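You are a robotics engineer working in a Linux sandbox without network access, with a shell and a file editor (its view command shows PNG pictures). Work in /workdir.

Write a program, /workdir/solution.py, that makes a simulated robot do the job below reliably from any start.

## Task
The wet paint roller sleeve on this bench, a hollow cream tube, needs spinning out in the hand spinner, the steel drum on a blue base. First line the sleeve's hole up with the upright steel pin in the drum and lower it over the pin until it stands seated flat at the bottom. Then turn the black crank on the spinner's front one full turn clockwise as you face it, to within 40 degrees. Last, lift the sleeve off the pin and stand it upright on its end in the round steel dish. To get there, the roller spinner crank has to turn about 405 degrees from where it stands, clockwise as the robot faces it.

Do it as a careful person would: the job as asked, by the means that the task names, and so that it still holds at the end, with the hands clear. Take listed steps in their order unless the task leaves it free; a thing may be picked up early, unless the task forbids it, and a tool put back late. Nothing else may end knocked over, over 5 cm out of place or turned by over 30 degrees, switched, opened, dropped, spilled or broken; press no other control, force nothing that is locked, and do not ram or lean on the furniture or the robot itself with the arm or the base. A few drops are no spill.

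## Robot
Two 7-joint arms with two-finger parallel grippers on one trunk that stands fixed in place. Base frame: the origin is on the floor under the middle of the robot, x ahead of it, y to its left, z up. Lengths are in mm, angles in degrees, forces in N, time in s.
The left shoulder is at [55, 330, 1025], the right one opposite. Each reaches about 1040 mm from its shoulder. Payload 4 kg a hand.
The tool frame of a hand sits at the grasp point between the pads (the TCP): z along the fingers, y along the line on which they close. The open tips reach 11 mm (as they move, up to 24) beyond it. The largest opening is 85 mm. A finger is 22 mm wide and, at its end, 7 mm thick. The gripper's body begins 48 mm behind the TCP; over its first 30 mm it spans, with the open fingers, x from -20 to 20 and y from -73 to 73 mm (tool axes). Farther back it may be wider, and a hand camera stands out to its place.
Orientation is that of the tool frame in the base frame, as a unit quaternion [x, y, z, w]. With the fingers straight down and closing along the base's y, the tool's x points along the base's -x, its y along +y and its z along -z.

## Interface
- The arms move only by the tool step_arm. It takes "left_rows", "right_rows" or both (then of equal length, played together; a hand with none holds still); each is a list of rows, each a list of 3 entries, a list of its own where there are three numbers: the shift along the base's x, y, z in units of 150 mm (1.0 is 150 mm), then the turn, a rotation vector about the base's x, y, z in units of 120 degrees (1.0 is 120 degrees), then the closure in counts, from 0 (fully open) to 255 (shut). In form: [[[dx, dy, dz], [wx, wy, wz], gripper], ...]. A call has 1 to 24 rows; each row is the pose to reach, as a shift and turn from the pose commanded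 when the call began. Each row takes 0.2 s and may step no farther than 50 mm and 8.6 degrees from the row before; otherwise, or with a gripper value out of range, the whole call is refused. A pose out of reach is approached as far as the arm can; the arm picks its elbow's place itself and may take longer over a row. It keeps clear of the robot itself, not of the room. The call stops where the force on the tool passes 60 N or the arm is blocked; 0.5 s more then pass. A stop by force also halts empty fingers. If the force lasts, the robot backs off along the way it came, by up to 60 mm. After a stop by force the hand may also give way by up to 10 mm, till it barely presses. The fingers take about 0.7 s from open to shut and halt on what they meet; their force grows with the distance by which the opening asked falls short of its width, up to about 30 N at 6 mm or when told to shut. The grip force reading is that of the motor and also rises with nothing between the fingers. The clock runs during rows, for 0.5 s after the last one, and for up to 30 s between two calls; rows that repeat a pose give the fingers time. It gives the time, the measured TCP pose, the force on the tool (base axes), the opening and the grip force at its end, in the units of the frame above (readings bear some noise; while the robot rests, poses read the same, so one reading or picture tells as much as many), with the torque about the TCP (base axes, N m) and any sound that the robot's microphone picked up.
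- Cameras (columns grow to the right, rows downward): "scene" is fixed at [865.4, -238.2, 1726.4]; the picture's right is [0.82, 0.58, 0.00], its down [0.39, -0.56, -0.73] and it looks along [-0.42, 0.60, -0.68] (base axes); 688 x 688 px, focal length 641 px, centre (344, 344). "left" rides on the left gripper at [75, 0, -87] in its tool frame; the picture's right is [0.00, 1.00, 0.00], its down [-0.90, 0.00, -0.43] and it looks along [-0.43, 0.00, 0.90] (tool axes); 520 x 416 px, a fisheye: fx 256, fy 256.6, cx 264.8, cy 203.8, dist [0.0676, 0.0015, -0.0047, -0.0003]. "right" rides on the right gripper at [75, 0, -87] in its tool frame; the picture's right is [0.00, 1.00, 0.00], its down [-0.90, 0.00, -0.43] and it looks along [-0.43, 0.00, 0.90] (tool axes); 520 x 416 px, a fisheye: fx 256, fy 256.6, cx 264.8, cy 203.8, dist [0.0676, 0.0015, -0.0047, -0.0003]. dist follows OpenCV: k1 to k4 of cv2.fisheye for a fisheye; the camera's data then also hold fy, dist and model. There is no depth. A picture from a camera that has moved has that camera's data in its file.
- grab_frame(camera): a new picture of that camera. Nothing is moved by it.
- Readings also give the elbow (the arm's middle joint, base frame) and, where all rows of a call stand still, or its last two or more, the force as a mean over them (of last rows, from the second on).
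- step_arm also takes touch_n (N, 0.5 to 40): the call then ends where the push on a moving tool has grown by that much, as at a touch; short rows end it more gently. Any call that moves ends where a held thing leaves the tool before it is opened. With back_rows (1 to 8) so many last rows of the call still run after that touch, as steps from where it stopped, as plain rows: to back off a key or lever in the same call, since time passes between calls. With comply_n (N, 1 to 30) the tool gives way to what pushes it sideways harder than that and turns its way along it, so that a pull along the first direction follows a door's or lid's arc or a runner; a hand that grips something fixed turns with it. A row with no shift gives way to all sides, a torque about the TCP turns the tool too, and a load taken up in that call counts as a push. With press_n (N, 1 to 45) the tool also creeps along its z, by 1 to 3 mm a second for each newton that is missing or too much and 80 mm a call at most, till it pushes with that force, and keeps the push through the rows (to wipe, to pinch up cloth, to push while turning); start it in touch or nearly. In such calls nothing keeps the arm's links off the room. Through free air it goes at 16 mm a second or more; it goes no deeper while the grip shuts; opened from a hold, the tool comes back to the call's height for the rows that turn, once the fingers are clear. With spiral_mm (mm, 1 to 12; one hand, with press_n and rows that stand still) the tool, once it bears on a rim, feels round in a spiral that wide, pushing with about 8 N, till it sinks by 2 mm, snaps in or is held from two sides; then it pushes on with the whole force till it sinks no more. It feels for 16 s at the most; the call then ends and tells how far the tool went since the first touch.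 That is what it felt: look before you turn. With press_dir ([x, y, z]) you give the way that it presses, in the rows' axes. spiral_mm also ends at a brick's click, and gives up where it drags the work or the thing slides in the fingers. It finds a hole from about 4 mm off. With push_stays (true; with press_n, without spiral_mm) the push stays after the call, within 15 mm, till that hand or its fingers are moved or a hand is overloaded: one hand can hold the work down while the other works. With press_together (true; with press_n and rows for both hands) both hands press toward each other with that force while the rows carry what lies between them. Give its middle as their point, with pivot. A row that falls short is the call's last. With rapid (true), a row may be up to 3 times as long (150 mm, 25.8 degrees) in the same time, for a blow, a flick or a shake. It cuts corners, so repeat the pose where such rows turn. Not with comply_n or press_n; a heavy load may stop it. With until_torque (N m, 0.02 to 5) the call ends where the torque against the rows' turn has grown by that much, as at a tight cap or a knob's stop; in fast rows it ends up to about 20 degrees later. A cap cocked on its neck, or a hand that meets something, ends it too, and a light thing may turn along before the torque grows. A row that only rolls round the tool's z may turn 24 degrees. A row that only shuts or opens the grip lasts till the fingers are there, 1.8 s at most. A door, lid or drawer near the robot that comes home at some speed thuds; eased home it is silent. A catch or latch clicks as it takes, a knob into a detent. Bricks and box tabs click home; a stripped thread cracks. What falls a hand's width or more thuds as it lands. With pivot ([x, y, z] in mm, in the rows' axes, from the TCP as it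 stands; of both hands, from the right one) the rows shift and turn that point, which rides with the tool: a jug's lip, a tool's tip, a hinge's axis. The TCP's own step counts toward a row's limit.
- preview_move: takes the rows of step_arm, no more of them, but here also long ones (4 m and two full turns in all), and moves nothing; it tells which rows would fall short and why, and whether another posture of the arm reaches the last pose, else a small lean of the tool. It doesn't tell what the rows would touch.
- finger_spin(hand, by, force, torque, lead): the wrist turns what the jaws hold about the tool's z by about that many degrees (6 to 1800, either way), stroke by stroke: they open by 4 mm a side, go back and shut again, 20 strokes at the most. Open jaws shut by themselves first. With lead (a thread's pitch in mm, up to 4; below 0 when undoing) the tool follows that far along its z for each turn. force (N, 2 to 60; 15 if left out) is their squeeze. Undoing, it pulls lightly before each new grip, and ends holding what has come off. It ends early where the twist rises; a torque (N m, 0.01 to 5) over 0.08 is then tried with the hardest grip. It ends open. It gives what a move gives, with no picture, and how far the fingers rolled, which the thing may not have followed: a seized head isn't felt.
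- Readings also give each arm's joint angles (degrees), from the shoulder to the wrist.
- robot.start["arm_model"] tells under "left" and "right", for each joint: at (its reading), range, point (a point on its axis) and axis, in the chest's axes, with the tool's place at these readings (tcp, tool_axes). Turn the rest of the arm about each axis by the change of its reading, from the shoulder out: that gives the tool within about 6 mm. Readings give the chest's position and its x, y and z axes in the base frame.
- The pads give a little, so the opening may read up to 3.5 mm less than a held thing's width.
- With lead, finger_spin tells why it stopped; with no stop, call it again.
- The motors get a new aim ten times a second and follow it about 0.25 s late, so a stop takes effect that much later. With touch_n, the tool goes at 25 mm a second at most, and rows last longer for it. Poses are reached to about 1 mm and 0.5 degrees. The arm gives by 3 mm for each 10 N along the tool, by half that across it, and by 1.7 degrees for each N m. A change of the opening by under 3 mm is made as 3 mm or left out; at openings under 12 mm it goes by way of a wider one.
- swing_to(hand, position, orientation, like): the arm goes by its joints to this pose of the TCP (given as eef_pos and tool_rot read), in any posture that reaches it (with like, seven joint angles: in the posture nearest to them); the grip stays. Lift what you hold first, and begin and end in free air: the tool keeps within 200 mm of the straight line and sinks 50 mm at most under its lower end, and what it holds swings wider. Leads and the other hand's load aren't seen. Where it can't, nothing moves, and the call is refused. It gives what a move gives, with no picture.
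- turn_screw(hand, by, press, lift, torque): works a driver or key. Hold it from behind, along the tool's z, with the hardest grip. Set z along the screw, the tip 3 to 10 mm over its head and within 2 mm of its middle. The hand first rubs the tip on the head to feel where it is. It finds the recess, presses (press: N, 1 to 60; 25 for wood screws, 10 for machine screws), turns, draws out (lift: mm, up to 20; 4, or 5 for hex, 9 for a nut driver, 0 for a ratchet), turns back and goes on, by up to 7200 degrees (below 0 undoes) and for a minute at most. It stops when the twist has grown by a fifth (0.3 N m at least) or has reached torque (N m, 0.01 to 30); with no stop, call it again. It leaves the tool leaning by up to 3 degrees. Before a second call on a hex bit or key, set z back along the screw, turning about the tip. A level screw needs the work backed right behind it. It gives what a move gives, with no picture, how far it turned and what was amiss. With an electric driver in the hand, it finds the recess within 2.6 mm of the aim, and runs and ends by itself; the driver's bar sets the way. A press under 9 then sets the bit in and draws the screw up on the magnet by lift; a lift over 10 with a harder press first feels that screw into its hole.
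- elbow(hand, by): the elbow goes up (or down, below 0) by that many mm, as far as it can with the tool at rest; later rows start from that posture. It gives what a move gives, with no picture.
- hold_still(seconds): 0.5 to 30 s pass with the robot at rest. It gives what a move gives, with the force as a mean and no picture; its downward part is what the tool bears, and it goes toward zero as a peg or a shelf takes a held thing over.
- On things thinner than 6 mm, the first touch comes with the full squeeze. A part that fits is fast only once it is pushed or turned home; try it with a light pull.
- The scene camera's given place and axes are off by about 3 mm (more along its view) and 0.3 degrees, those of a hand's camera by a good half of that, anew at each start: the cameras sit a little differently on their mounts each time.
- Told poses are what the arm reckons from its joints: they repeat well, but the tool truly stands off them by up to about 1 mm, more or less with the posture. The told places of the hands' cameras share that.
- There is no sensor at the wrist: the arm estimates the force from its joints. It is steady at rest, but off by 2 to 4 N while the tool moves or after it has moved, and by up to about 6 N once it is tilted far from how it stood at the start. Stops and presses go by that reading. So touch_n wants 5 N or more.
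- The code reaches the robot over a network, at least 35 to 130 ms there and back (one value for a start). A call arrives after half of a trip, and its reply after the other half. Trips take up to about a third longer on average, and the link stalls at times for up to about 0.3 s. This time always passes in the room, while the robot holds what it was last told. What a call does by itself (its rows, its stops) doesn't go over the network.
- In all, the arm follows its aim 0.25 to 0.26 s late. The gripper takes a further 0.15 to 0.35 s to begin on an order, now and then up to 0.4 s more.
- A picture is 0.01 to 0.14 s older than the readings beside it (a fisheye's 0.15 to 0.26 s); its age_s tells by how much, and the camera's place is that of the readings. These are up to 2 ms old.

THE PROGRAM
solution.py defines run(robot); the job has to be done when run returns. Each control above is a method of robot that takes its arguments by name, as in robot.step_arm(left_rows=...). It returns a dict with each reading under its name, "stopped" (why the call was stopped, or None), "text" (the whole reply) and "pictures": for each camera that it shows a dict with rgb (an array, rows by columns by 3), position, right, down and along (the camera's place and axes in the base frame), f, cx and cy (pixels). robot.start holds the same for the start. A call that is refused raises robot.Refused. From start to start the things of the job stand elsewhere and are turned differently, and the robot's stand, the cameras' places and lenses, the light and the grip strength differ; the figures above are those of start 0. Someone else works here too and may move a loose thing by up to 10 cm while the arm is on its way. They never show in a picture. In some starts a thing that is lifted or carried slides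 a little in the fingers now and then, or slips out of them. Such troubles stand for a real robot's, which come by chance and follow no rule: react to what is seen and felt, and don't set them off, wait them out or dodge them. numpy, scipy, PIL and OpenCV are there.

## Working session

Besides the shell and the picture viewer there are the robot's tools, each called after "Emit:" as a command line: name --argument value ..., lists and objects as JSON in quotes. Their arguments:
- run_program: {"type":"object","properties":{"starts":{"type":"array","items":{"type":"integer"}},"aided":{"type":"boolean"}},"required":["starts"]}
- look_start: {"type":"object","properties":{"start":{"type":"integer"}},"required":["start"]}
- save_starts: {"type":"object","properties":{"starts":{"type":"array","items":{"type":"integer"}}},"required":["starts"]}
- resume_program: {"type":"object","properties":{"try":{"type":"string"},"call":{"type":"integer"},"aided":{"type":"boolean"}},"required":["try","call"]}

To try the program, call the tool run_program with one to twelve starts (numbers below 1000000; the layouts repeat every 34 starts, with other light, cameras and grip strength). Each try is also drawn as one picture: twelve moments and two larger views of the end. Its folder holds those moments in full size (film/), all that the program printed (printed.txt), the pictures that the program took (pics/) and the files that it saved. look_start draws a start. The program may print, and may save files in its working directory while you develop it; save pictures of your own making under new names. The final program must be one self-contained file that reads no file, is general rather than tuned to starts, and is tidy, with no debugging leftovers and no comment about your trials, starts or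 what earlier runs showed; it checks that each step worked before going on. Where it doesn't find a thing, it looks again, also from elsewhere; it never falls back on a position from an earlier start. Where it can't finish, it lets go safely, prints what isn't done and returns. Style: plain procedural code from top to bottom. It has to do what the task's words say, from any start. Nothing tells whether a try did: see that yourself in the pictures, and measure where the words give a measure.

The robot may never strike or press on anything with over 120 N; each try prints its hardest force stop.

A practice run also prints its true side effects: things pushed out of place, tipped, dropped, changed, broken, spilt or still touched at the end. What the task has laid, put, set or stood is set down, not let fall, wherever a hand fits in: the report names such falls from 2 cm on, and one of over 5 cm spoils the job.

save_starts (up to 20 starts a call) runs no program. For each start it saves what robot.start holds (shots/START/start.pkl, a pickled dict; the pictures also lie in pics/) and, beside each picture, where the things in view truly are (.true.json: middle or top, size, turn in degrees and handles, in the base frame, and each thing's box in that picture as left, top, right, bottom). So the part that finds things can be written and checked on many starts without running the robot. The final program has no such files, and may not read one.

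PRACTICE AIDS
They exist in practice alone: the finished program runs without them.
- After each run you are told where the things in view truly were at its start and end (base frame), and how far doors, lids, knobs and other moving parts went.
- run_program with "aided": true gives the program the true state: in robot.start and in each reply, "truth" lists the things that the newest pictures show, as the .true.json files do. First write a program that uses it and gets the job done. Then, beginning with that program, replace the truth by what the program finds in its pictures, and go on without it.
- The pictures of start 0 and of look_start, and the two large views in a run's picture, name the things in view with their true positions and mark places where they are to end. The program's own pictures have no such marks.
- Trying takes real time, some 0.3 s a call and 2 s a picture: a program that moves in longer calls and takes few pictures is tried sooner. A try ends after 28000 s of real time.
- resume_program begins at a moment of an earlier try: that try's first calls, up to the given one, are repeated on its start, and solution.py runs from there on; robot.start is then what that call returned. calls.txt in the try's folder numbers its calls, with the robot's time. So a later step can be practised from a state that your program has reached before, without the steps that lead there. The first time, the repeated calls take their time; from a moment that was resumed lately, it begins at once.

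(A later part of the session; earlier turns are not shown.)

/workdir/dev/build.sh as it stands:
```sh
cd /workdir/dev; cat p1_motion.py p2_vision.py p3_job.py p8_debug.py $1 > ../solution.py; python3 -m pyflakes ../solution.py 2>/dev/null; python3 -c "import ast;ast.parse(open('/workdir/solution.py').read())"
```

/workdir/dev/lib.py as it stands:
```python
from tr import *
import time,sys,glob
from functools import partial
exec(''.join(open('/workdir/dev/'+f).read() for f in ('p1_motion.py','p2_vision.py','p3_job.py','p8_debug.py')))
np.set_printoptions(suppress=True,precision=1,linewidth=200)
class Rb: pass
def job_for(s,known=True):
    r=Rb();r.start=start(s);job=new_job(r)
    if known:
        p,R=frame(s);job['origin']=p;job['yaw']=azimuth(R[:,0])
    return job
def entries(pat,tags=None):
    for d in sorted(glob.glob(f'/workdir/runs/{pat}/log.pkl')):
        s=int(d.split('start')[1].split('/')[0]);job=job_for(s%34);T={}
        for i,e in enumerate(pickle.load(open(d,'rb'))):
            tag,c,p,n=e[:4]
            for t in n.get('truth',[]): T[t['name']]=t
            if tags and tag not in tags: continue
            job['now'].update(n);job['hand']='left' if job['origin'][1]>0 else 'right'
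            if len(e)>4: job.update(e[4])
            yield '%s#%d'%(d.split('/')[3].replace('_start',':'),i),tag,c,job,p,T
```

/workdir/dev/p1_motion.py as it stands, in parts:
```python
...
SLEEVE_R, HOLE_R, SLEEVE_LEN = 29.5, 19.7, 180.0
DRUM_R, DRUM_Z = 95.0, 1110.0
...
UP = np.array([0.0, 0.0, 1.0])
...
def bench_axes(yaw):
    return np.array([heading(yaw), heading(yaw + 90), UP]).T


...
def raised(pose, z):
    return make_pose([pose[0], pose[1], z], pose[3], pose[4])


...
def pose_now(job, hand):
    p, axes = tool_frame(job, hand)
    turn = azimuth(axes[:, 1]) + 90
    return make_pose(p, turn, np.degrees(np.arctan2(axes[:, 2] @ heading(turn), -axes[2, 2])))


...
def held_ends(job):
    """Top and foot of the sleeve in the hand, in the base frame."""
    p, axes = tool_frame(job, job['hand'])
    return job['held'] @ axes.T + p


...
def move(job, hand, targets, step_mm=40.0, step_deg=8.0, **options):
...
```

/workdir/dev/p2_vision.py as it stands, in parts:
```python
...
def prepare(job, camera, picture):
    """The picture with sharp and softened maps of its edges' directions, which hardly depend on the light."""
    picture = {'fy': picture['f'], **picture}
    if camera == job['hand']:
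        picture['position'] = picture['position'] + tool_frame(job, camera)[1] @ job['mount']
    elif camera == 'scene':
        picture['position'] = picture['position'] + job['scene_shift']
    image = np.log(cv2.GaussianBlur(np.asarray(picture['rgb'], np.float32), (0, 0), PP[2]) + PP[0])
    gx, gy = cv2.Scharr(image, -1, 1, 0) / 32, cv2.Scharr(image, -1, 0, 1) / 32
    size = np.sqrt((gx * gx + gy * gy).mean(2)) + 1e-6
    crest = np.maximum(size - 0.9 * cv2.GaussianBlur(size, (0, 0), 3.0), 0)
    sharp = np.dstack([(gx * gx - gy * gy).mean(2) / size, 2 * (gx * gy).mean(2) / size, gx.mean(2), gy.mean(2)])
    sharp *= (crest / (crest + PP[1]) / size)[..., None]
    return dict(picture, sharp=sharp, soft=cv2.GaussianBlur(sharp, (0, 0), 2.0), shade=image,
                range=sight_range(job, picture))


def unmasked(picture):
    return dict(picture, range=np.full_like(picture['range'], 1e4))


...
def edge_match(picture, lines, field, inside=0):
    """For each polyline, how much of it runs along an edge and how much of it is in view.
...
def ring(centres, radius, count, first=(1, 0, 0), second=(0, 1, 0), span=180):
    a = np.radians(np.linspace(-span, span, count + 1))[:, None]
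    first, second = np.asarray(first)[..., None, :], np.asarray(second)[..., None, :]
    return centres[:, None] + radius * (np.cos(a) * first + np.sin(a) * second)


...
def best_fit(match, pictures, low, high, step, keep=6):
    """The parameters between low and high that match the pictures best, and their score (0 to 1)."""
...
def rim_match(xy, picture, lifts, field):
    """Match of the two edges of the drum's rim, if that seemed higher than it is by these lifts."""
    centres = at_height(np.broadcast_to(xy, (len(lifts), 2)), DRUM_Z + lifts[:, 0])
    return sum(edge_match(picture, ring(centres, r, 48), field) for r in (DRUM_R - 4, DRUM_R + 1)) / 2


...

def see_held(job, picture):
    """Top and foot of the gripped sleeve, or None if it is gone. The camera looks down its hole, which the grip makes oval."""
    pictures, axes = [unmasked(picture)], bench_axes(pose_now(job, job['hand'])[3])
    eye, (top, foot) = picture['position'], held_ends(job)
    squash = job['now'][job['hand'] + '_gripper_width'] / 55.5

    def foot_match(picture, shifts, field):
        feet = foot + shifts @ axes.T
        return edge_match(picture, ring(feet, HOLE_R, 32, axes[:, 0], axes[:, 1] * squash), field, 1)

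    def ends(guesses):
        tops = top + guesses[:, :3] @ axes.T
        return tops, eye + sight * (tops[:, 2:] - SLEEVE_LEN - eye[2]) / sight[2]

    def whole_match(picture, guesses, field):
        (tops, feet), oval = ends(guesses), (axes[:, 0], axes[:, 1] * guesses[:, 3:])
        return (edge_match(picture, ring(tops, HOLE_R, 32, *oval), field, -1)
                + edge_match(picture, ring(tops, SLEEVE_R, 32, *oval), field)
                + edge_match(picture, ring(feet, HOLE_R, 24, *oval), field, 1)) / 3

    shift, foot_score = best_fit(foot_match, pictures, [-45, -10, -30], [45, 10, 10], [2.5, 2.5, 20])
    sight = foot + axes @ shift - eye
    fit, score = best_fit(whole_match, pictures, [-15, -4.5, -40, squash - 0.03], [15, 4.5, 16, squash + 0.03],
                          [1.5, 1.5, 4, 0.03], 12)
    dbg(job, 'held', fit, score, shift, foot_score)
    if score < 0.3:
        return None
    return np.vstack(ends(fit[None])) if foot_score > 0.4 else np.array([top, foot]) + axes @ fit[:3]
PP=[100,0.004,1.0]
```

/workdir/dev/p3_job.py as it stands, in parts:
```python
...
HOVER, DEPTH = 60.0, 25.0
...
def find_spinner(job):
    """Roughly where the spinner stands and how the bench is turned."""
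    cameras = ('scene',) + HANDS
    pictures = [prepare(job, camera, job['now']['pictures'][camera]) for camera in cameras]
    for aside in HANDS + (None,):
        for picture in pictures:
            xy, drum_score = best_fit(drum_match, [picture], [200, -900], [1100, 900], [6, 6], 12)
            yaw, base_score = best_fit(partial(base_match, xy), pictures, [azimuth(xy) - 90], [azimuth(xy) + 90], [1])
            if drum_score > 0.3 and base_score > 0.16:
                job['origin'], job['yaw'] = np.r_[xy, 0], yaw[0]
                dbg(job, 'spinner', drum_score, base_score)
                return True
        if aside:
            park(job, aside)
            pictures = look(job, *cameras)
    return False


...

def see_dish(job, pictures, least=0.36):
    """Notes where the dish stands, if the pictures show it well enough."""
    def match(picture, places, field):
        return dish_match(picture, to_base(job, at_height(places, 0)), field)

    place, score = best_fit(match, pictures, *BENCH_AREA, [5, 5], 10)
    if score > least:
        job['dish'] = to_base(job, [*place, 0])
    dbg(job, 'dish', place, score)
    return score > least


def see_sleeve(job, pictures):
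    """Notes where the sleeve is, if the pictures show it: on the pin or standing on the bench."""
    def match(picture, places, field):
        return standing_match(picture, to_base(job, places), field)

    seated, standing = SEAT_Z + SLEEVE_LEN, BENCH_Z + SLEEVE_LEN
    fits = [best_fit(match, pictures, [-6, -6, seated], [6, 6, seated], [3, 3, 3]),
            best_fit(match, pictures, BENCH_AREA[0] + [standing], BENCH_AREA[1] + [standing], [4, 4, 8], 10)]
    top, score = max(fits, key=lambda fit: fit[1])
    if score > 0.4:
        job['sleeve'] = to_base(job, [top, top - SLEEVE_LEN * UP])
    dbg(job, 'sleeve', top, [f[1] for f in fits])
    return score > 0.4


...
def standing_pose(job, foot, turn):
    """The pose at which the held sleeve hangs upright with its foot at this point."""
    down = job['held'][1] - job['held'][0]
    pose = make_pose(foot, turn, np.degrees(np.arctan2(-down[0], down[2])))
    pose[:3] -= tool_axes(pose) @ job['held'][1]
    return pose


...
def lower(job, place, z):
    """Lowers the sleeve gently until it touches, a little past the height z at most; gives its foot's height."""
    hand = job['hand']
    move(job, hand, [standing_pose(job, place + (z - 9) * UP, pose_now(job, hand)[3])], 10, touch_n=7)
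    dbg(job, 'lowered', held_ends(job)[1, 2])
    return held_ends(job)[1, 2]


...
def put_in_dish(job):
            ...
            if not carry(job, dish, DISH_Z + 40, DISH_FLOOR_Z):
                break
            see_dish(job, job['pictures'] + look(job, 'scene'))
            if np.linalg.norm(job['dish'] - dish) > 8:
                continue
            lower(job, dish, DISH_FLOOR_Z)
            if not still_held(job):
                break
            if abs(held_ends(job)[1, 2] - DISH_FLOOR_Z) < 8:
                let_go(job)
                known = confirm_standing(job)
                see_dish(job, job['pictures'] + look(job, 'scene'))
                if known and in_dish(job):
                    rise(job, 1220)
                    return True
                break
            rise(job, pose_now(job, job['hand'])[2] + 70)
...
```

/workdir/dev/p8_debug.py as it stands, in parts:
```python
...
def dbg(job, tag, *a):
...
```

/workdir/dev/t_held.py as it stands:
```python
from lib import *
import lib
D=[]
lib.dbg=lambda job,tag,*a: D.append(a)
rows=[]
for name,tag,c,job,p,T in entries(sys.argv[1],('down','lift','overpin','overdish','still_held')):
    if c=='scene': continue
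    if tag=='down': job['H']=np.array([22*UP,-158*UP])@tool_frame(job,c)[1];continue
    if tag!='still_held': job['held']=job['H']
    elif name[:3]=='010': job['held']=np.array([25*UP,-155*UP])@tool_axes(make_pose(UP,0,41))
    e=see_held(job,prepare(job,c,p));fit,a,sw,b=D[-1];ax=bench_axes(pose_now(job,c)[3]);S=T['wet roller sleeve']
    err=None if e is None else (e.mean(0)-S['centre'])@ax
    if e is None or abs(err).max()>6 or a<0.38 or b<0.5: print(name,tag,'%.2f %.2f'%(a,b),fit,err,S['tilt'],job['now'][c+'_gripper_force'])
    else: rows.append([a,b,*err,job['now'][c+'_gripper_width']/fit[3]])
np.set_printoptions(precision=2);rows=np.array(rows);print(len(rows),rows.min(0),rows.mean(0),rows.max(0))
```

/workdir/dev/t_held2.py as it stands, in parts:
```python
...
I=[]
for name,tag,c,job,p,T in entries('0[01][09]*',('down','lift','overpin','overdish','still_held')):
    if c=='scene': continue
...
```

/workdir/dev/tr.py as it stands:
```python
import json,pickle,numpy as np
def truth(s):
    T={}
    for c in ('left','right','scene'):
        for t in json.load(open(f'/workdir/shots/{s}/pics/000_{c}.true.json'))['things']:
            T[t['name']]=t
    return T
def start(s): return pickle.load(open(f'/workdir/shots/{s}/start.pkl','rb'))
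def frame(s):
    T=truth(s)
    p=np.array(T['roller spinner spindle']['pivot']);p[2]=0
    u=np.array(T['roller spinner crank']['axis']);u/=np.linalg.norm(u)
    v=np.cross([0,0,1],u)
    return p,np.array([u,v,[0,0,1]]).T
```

View /workdir/dev/v.jpg

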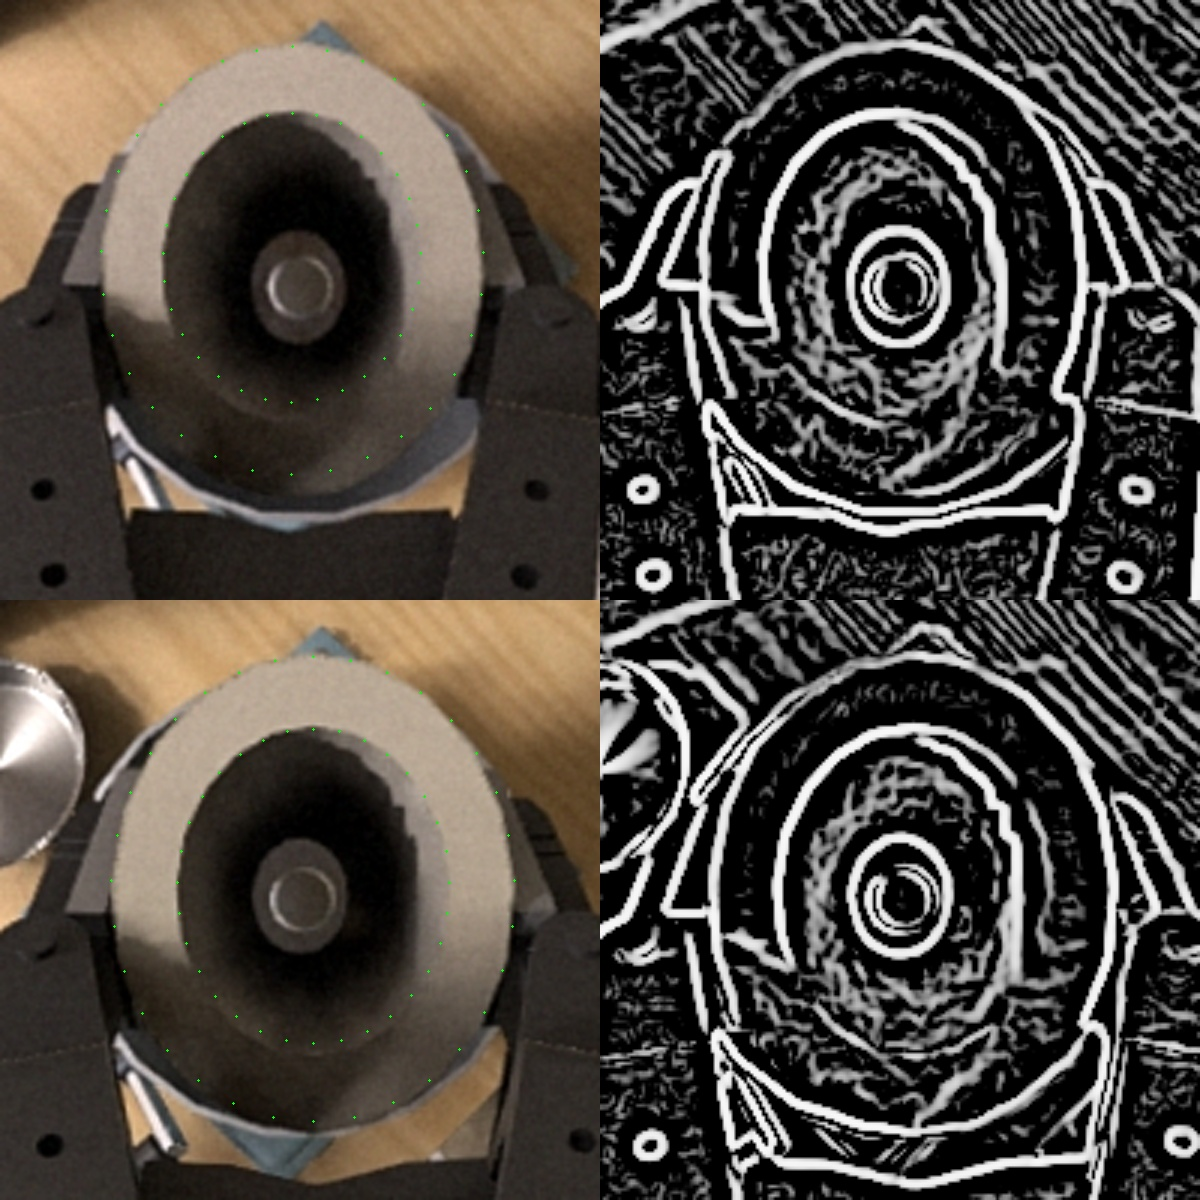

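```bash
cd /workdir/dev; python3 - <<'EOF'
s=open('p2_vision.py').read()
s=s.replace("PP[2]) + PP[0])","1.0) + 100)").replace("PP[1]","0.004")
a=s.index('def see_held')
s=s[:a]+'''def see_held(job, picture):
    """Top and foot of the gripped sleeve, or None if it is gone. The camera looks down its hole, which the grip makes oval."""
    pictures, axes = [unmasked(picture)], bench_axes(pose_now(job, job['hand'])[3])
    eye, (top, foot) = picture['position'], held_ends(job)
    squash = job['now'][job['hand'] + '_gripper_width'] / 55.5

    def foot_match(picture, guesses, field):
        feet = foot + guesses[:, :3] @ axes.T
        return edge_match(picture, ring(feet, HOLE_R + 0.6, 32, axes[:, 0], axes[:, 1] * guesses[:, 3:]), field, 1)

    far, far_score = best_fit(foot_match, pictures, [-45, -10, -30, squash], [45, 10, 10, squash], [2.5, 2.5, 20, 0.03])
    sight = foot + axes @ far[:3] - eye
    oval = axes[:, 0], axes[:, 1] * ((3 * far[3] + squash) / 4 if far_score > 0.65 else squash)

    def ends(shifts):
        tops = top + shifts @ axes.T
        return tops, eye + sight * (tops[:, 2:] - SLEEVE_LEN - eye[2]) / sight[2]

    def whole_match(picture, shifts, field):
        tops, feet = ends(shifts)
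        total = (edge_match(picture, ring(tops, HOLE_R, 40, *oval), field, -1)
                 + edge_match(picture, ring(tops, SLEEVE_R, 40, *oval), field)
                 + edge_match(picture, ring(feet, HOLE_R + 0.6, 24, *oval), field, 1)) / 3
        total[0] -= 0.003 * np.minimum(np.linalg.norm(shifts, axis=1), 15)
        return total

    slid, score = best_fit(whole_match, pictures, [-15, -4.5, -39], [15, 4.5, 30], [1.5, 1.5, 3], 12)
    dbg(job, 'held', slid, score, far, far_score)
    if score < 0.33:
        return None
    return np.vstack(ends(slid[None])) if far_score > 0.42 else np.array([top, foot]) + axes @ slid
'''
open('p2_vision.py','w').write(s)
s=open('p3_job.py').read()
s=s.replace('''    """Lowers the sleeve gently until it touches, a little past the height z at most; gives its foot's height."""
    hand = job['hand']
    move(job, hand, [standing_pose(job, place + (z - 9) * UP, pose_now(job, hand)[3])], 10, touch_n=7)
''','''    """Lowers the sleeve gently onto a floor at the height z, or until it touches; gives its foot's height."""
    hand = job['hand']
    move(job, hand, [raised(standing_pose(job, place, pose_now(job, hand)[3]), z + SLEEVE_LEN - DEPTH - 9)], 10, touch_n=7)
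''').replace("DISH_FLOOR_Z) < 8:","DISH_FLOOR_Z) < 11:").replace("least=0.36","least=0.39").replace("score > 0.4:","score > 0.44:").replace("return score > 0.4\n","return score > 0.44\n").replace("base_score > 0.16","base_score > 0.14")
open('p3_job.py','w').write(s)
EOF
sed -i 's#,job\[.now.\]\[c+._gripper_width.\]/fit\[3\]##' t_held.py; python3 t_held.py '009*' & python3 t_held.py '010*' >o2.txt; wait; cat o2.txt
cat > t_cal.py <<'EOF'
from lib import *
# radii that make the calibration agree with the truth
for name,tag,c,job,p,T in entries('0[01][09]*',('survey','see_top','pinlook','down')):
    if c=='scene': continue
    job['mount']=np.zeros(3);pic=prepare(job,c,p)
    if tag in('survey','pinlook'):
        o=job['origin'][:2];xy,s=best_fit(pin_match,[pic],o-9,o+9,[1.5,1.5]);r=[]
        for R in (91,96):
            r.append(best_fit(lambda pic,q,f:edge_match(pic,ring(np.tile([*xy,1110],(len(q),1)),q[:,:1,None],48),f),[pic],[R],[R],[1.2]))
        print('\n',name,'pin %.2f'%s,'r %.1f %.2f %.1f %.2f'%(r[0][0][0],r[0][1],r[1][0][0],r[1][1]),best_fit(partial(rim_match,xy),[pic],[-8],[8],[2])[0],end=' ')
    else:
        t=np.array(T['wet roller sleeve']['centre'])+90*UP;q,s=best_fit(standing_match,[pic],t-6,t+6,[1.5,1.5,3]);print('%.1f/%.2f'%((q-t)[2],s),end=' ')
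EOF
python3 t_cal.py
```

```text
009:21#5 lift 0.21 0.19 [  6.1   0.4 -45.7] None 0 0.0
009:7#6 overpin 0.10 0.24 [7.  4.2 3.7] None 0 0.0
29 [ 0.53  0.67 -1.12 -2.39 -5.1 ] [ 0.6   0.74  0.85 -0.01  0.11] [0.67 0.78 3.56 1.93 4.06]
28 [ 0.45  0.68 -1.02 -0.77 -3.02] [ 0.59  0.75  0.49  0.31 -0.24] [0.67 0.77 1.65 1.11 2.05]

 009:0#0 pin 0.55 r 91.7 0.52 95.4 0.27 [0.2] 2.6/0.55 0.8/0.57 
 009:1#0 pin 0.50 r 90.0 0.47 93.7 0.23 [-3.9] -2.9/0.58 -2.0/0.59 
 009:14#0 pin 0.51 r 91.8 0.56 95.3 0.22 [0.9] 2.0/0.57 2.5/0.56 
 009:18#0 pin 0.51 r 92.7 0.48 93.3 0.44 [3.] 4.2/0.55 3.9/0.56 
 009:21#0 pin 0.64 r 91.9 0.56 95.6 0.26 [1.4] 3.4/0.49 5.0/0.51 4.7/0.57 
 009:27#0 pin 0.57 r 92.2 0.54 93.4 0.47 [1.8] 3.3/0.59 3.6/0.60 
 009:7#0 pin 0.47 r 91.0 0.48 94.3 0.22 [-2.1] -0.7/0.59 
 009:8#0 pin 0.51 r 90.7 0.47 93.8 0.23 [-2.5] -1.3/0.59 -1.3/0.56 
 010:2#0 pin 0.58 r 91.1 0.56 94.2 0.29 [-2.1] 
 010:2#1 pin 0.54 r 90.9 0.46 94.5 0.31 [-1.5] -0.1/0.62 -0.1/0.58 1.2/0.66 0.8/0.67 0.3/0.59 0.7/0.67 
 010:3#0 pin 0.48 r 91.2 0.49 94.7 0.31 [-1.4] 
 010:3#1 pin 0.52 r 91.2 0.51 94.7 0.19 [-1.] 0.6/0.63 0.3/0.61 0.4/0.68 -0.3/0.65 0.4/0.57 
 010:4#0 pin 0.52 r 90.3 0.48 93.9 0.33 [-3.1] 
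 010:4#1 pin 0.51 r 89.9 0.57 93.3 0.19 [-2.7] -3.0/0.64 -2.3/0.59 -0.9/0.63 -0.1/0.66 -1.8/0.62 -1.2/0.66 
```

```bash
cd /workdir/dev; python3 - <<'EOF'
s=open('p2_vision.py').read()
s=s.replace("    return sum(edge_match(picture, ring(centres, r, 48), field) for r in (DRUM_R - 4, DRUM_R + 1)) / 2","""    inner, outer = (edge_match(picture, ring(centres, r, 48), field) for r in (DRUM_R - 4, DRUM_R))
    return (2 * inner + outer) / 3""")
open('p2_vision.py','w').write(s)
EOF
sh build.sh
```

```text
(no output)
```

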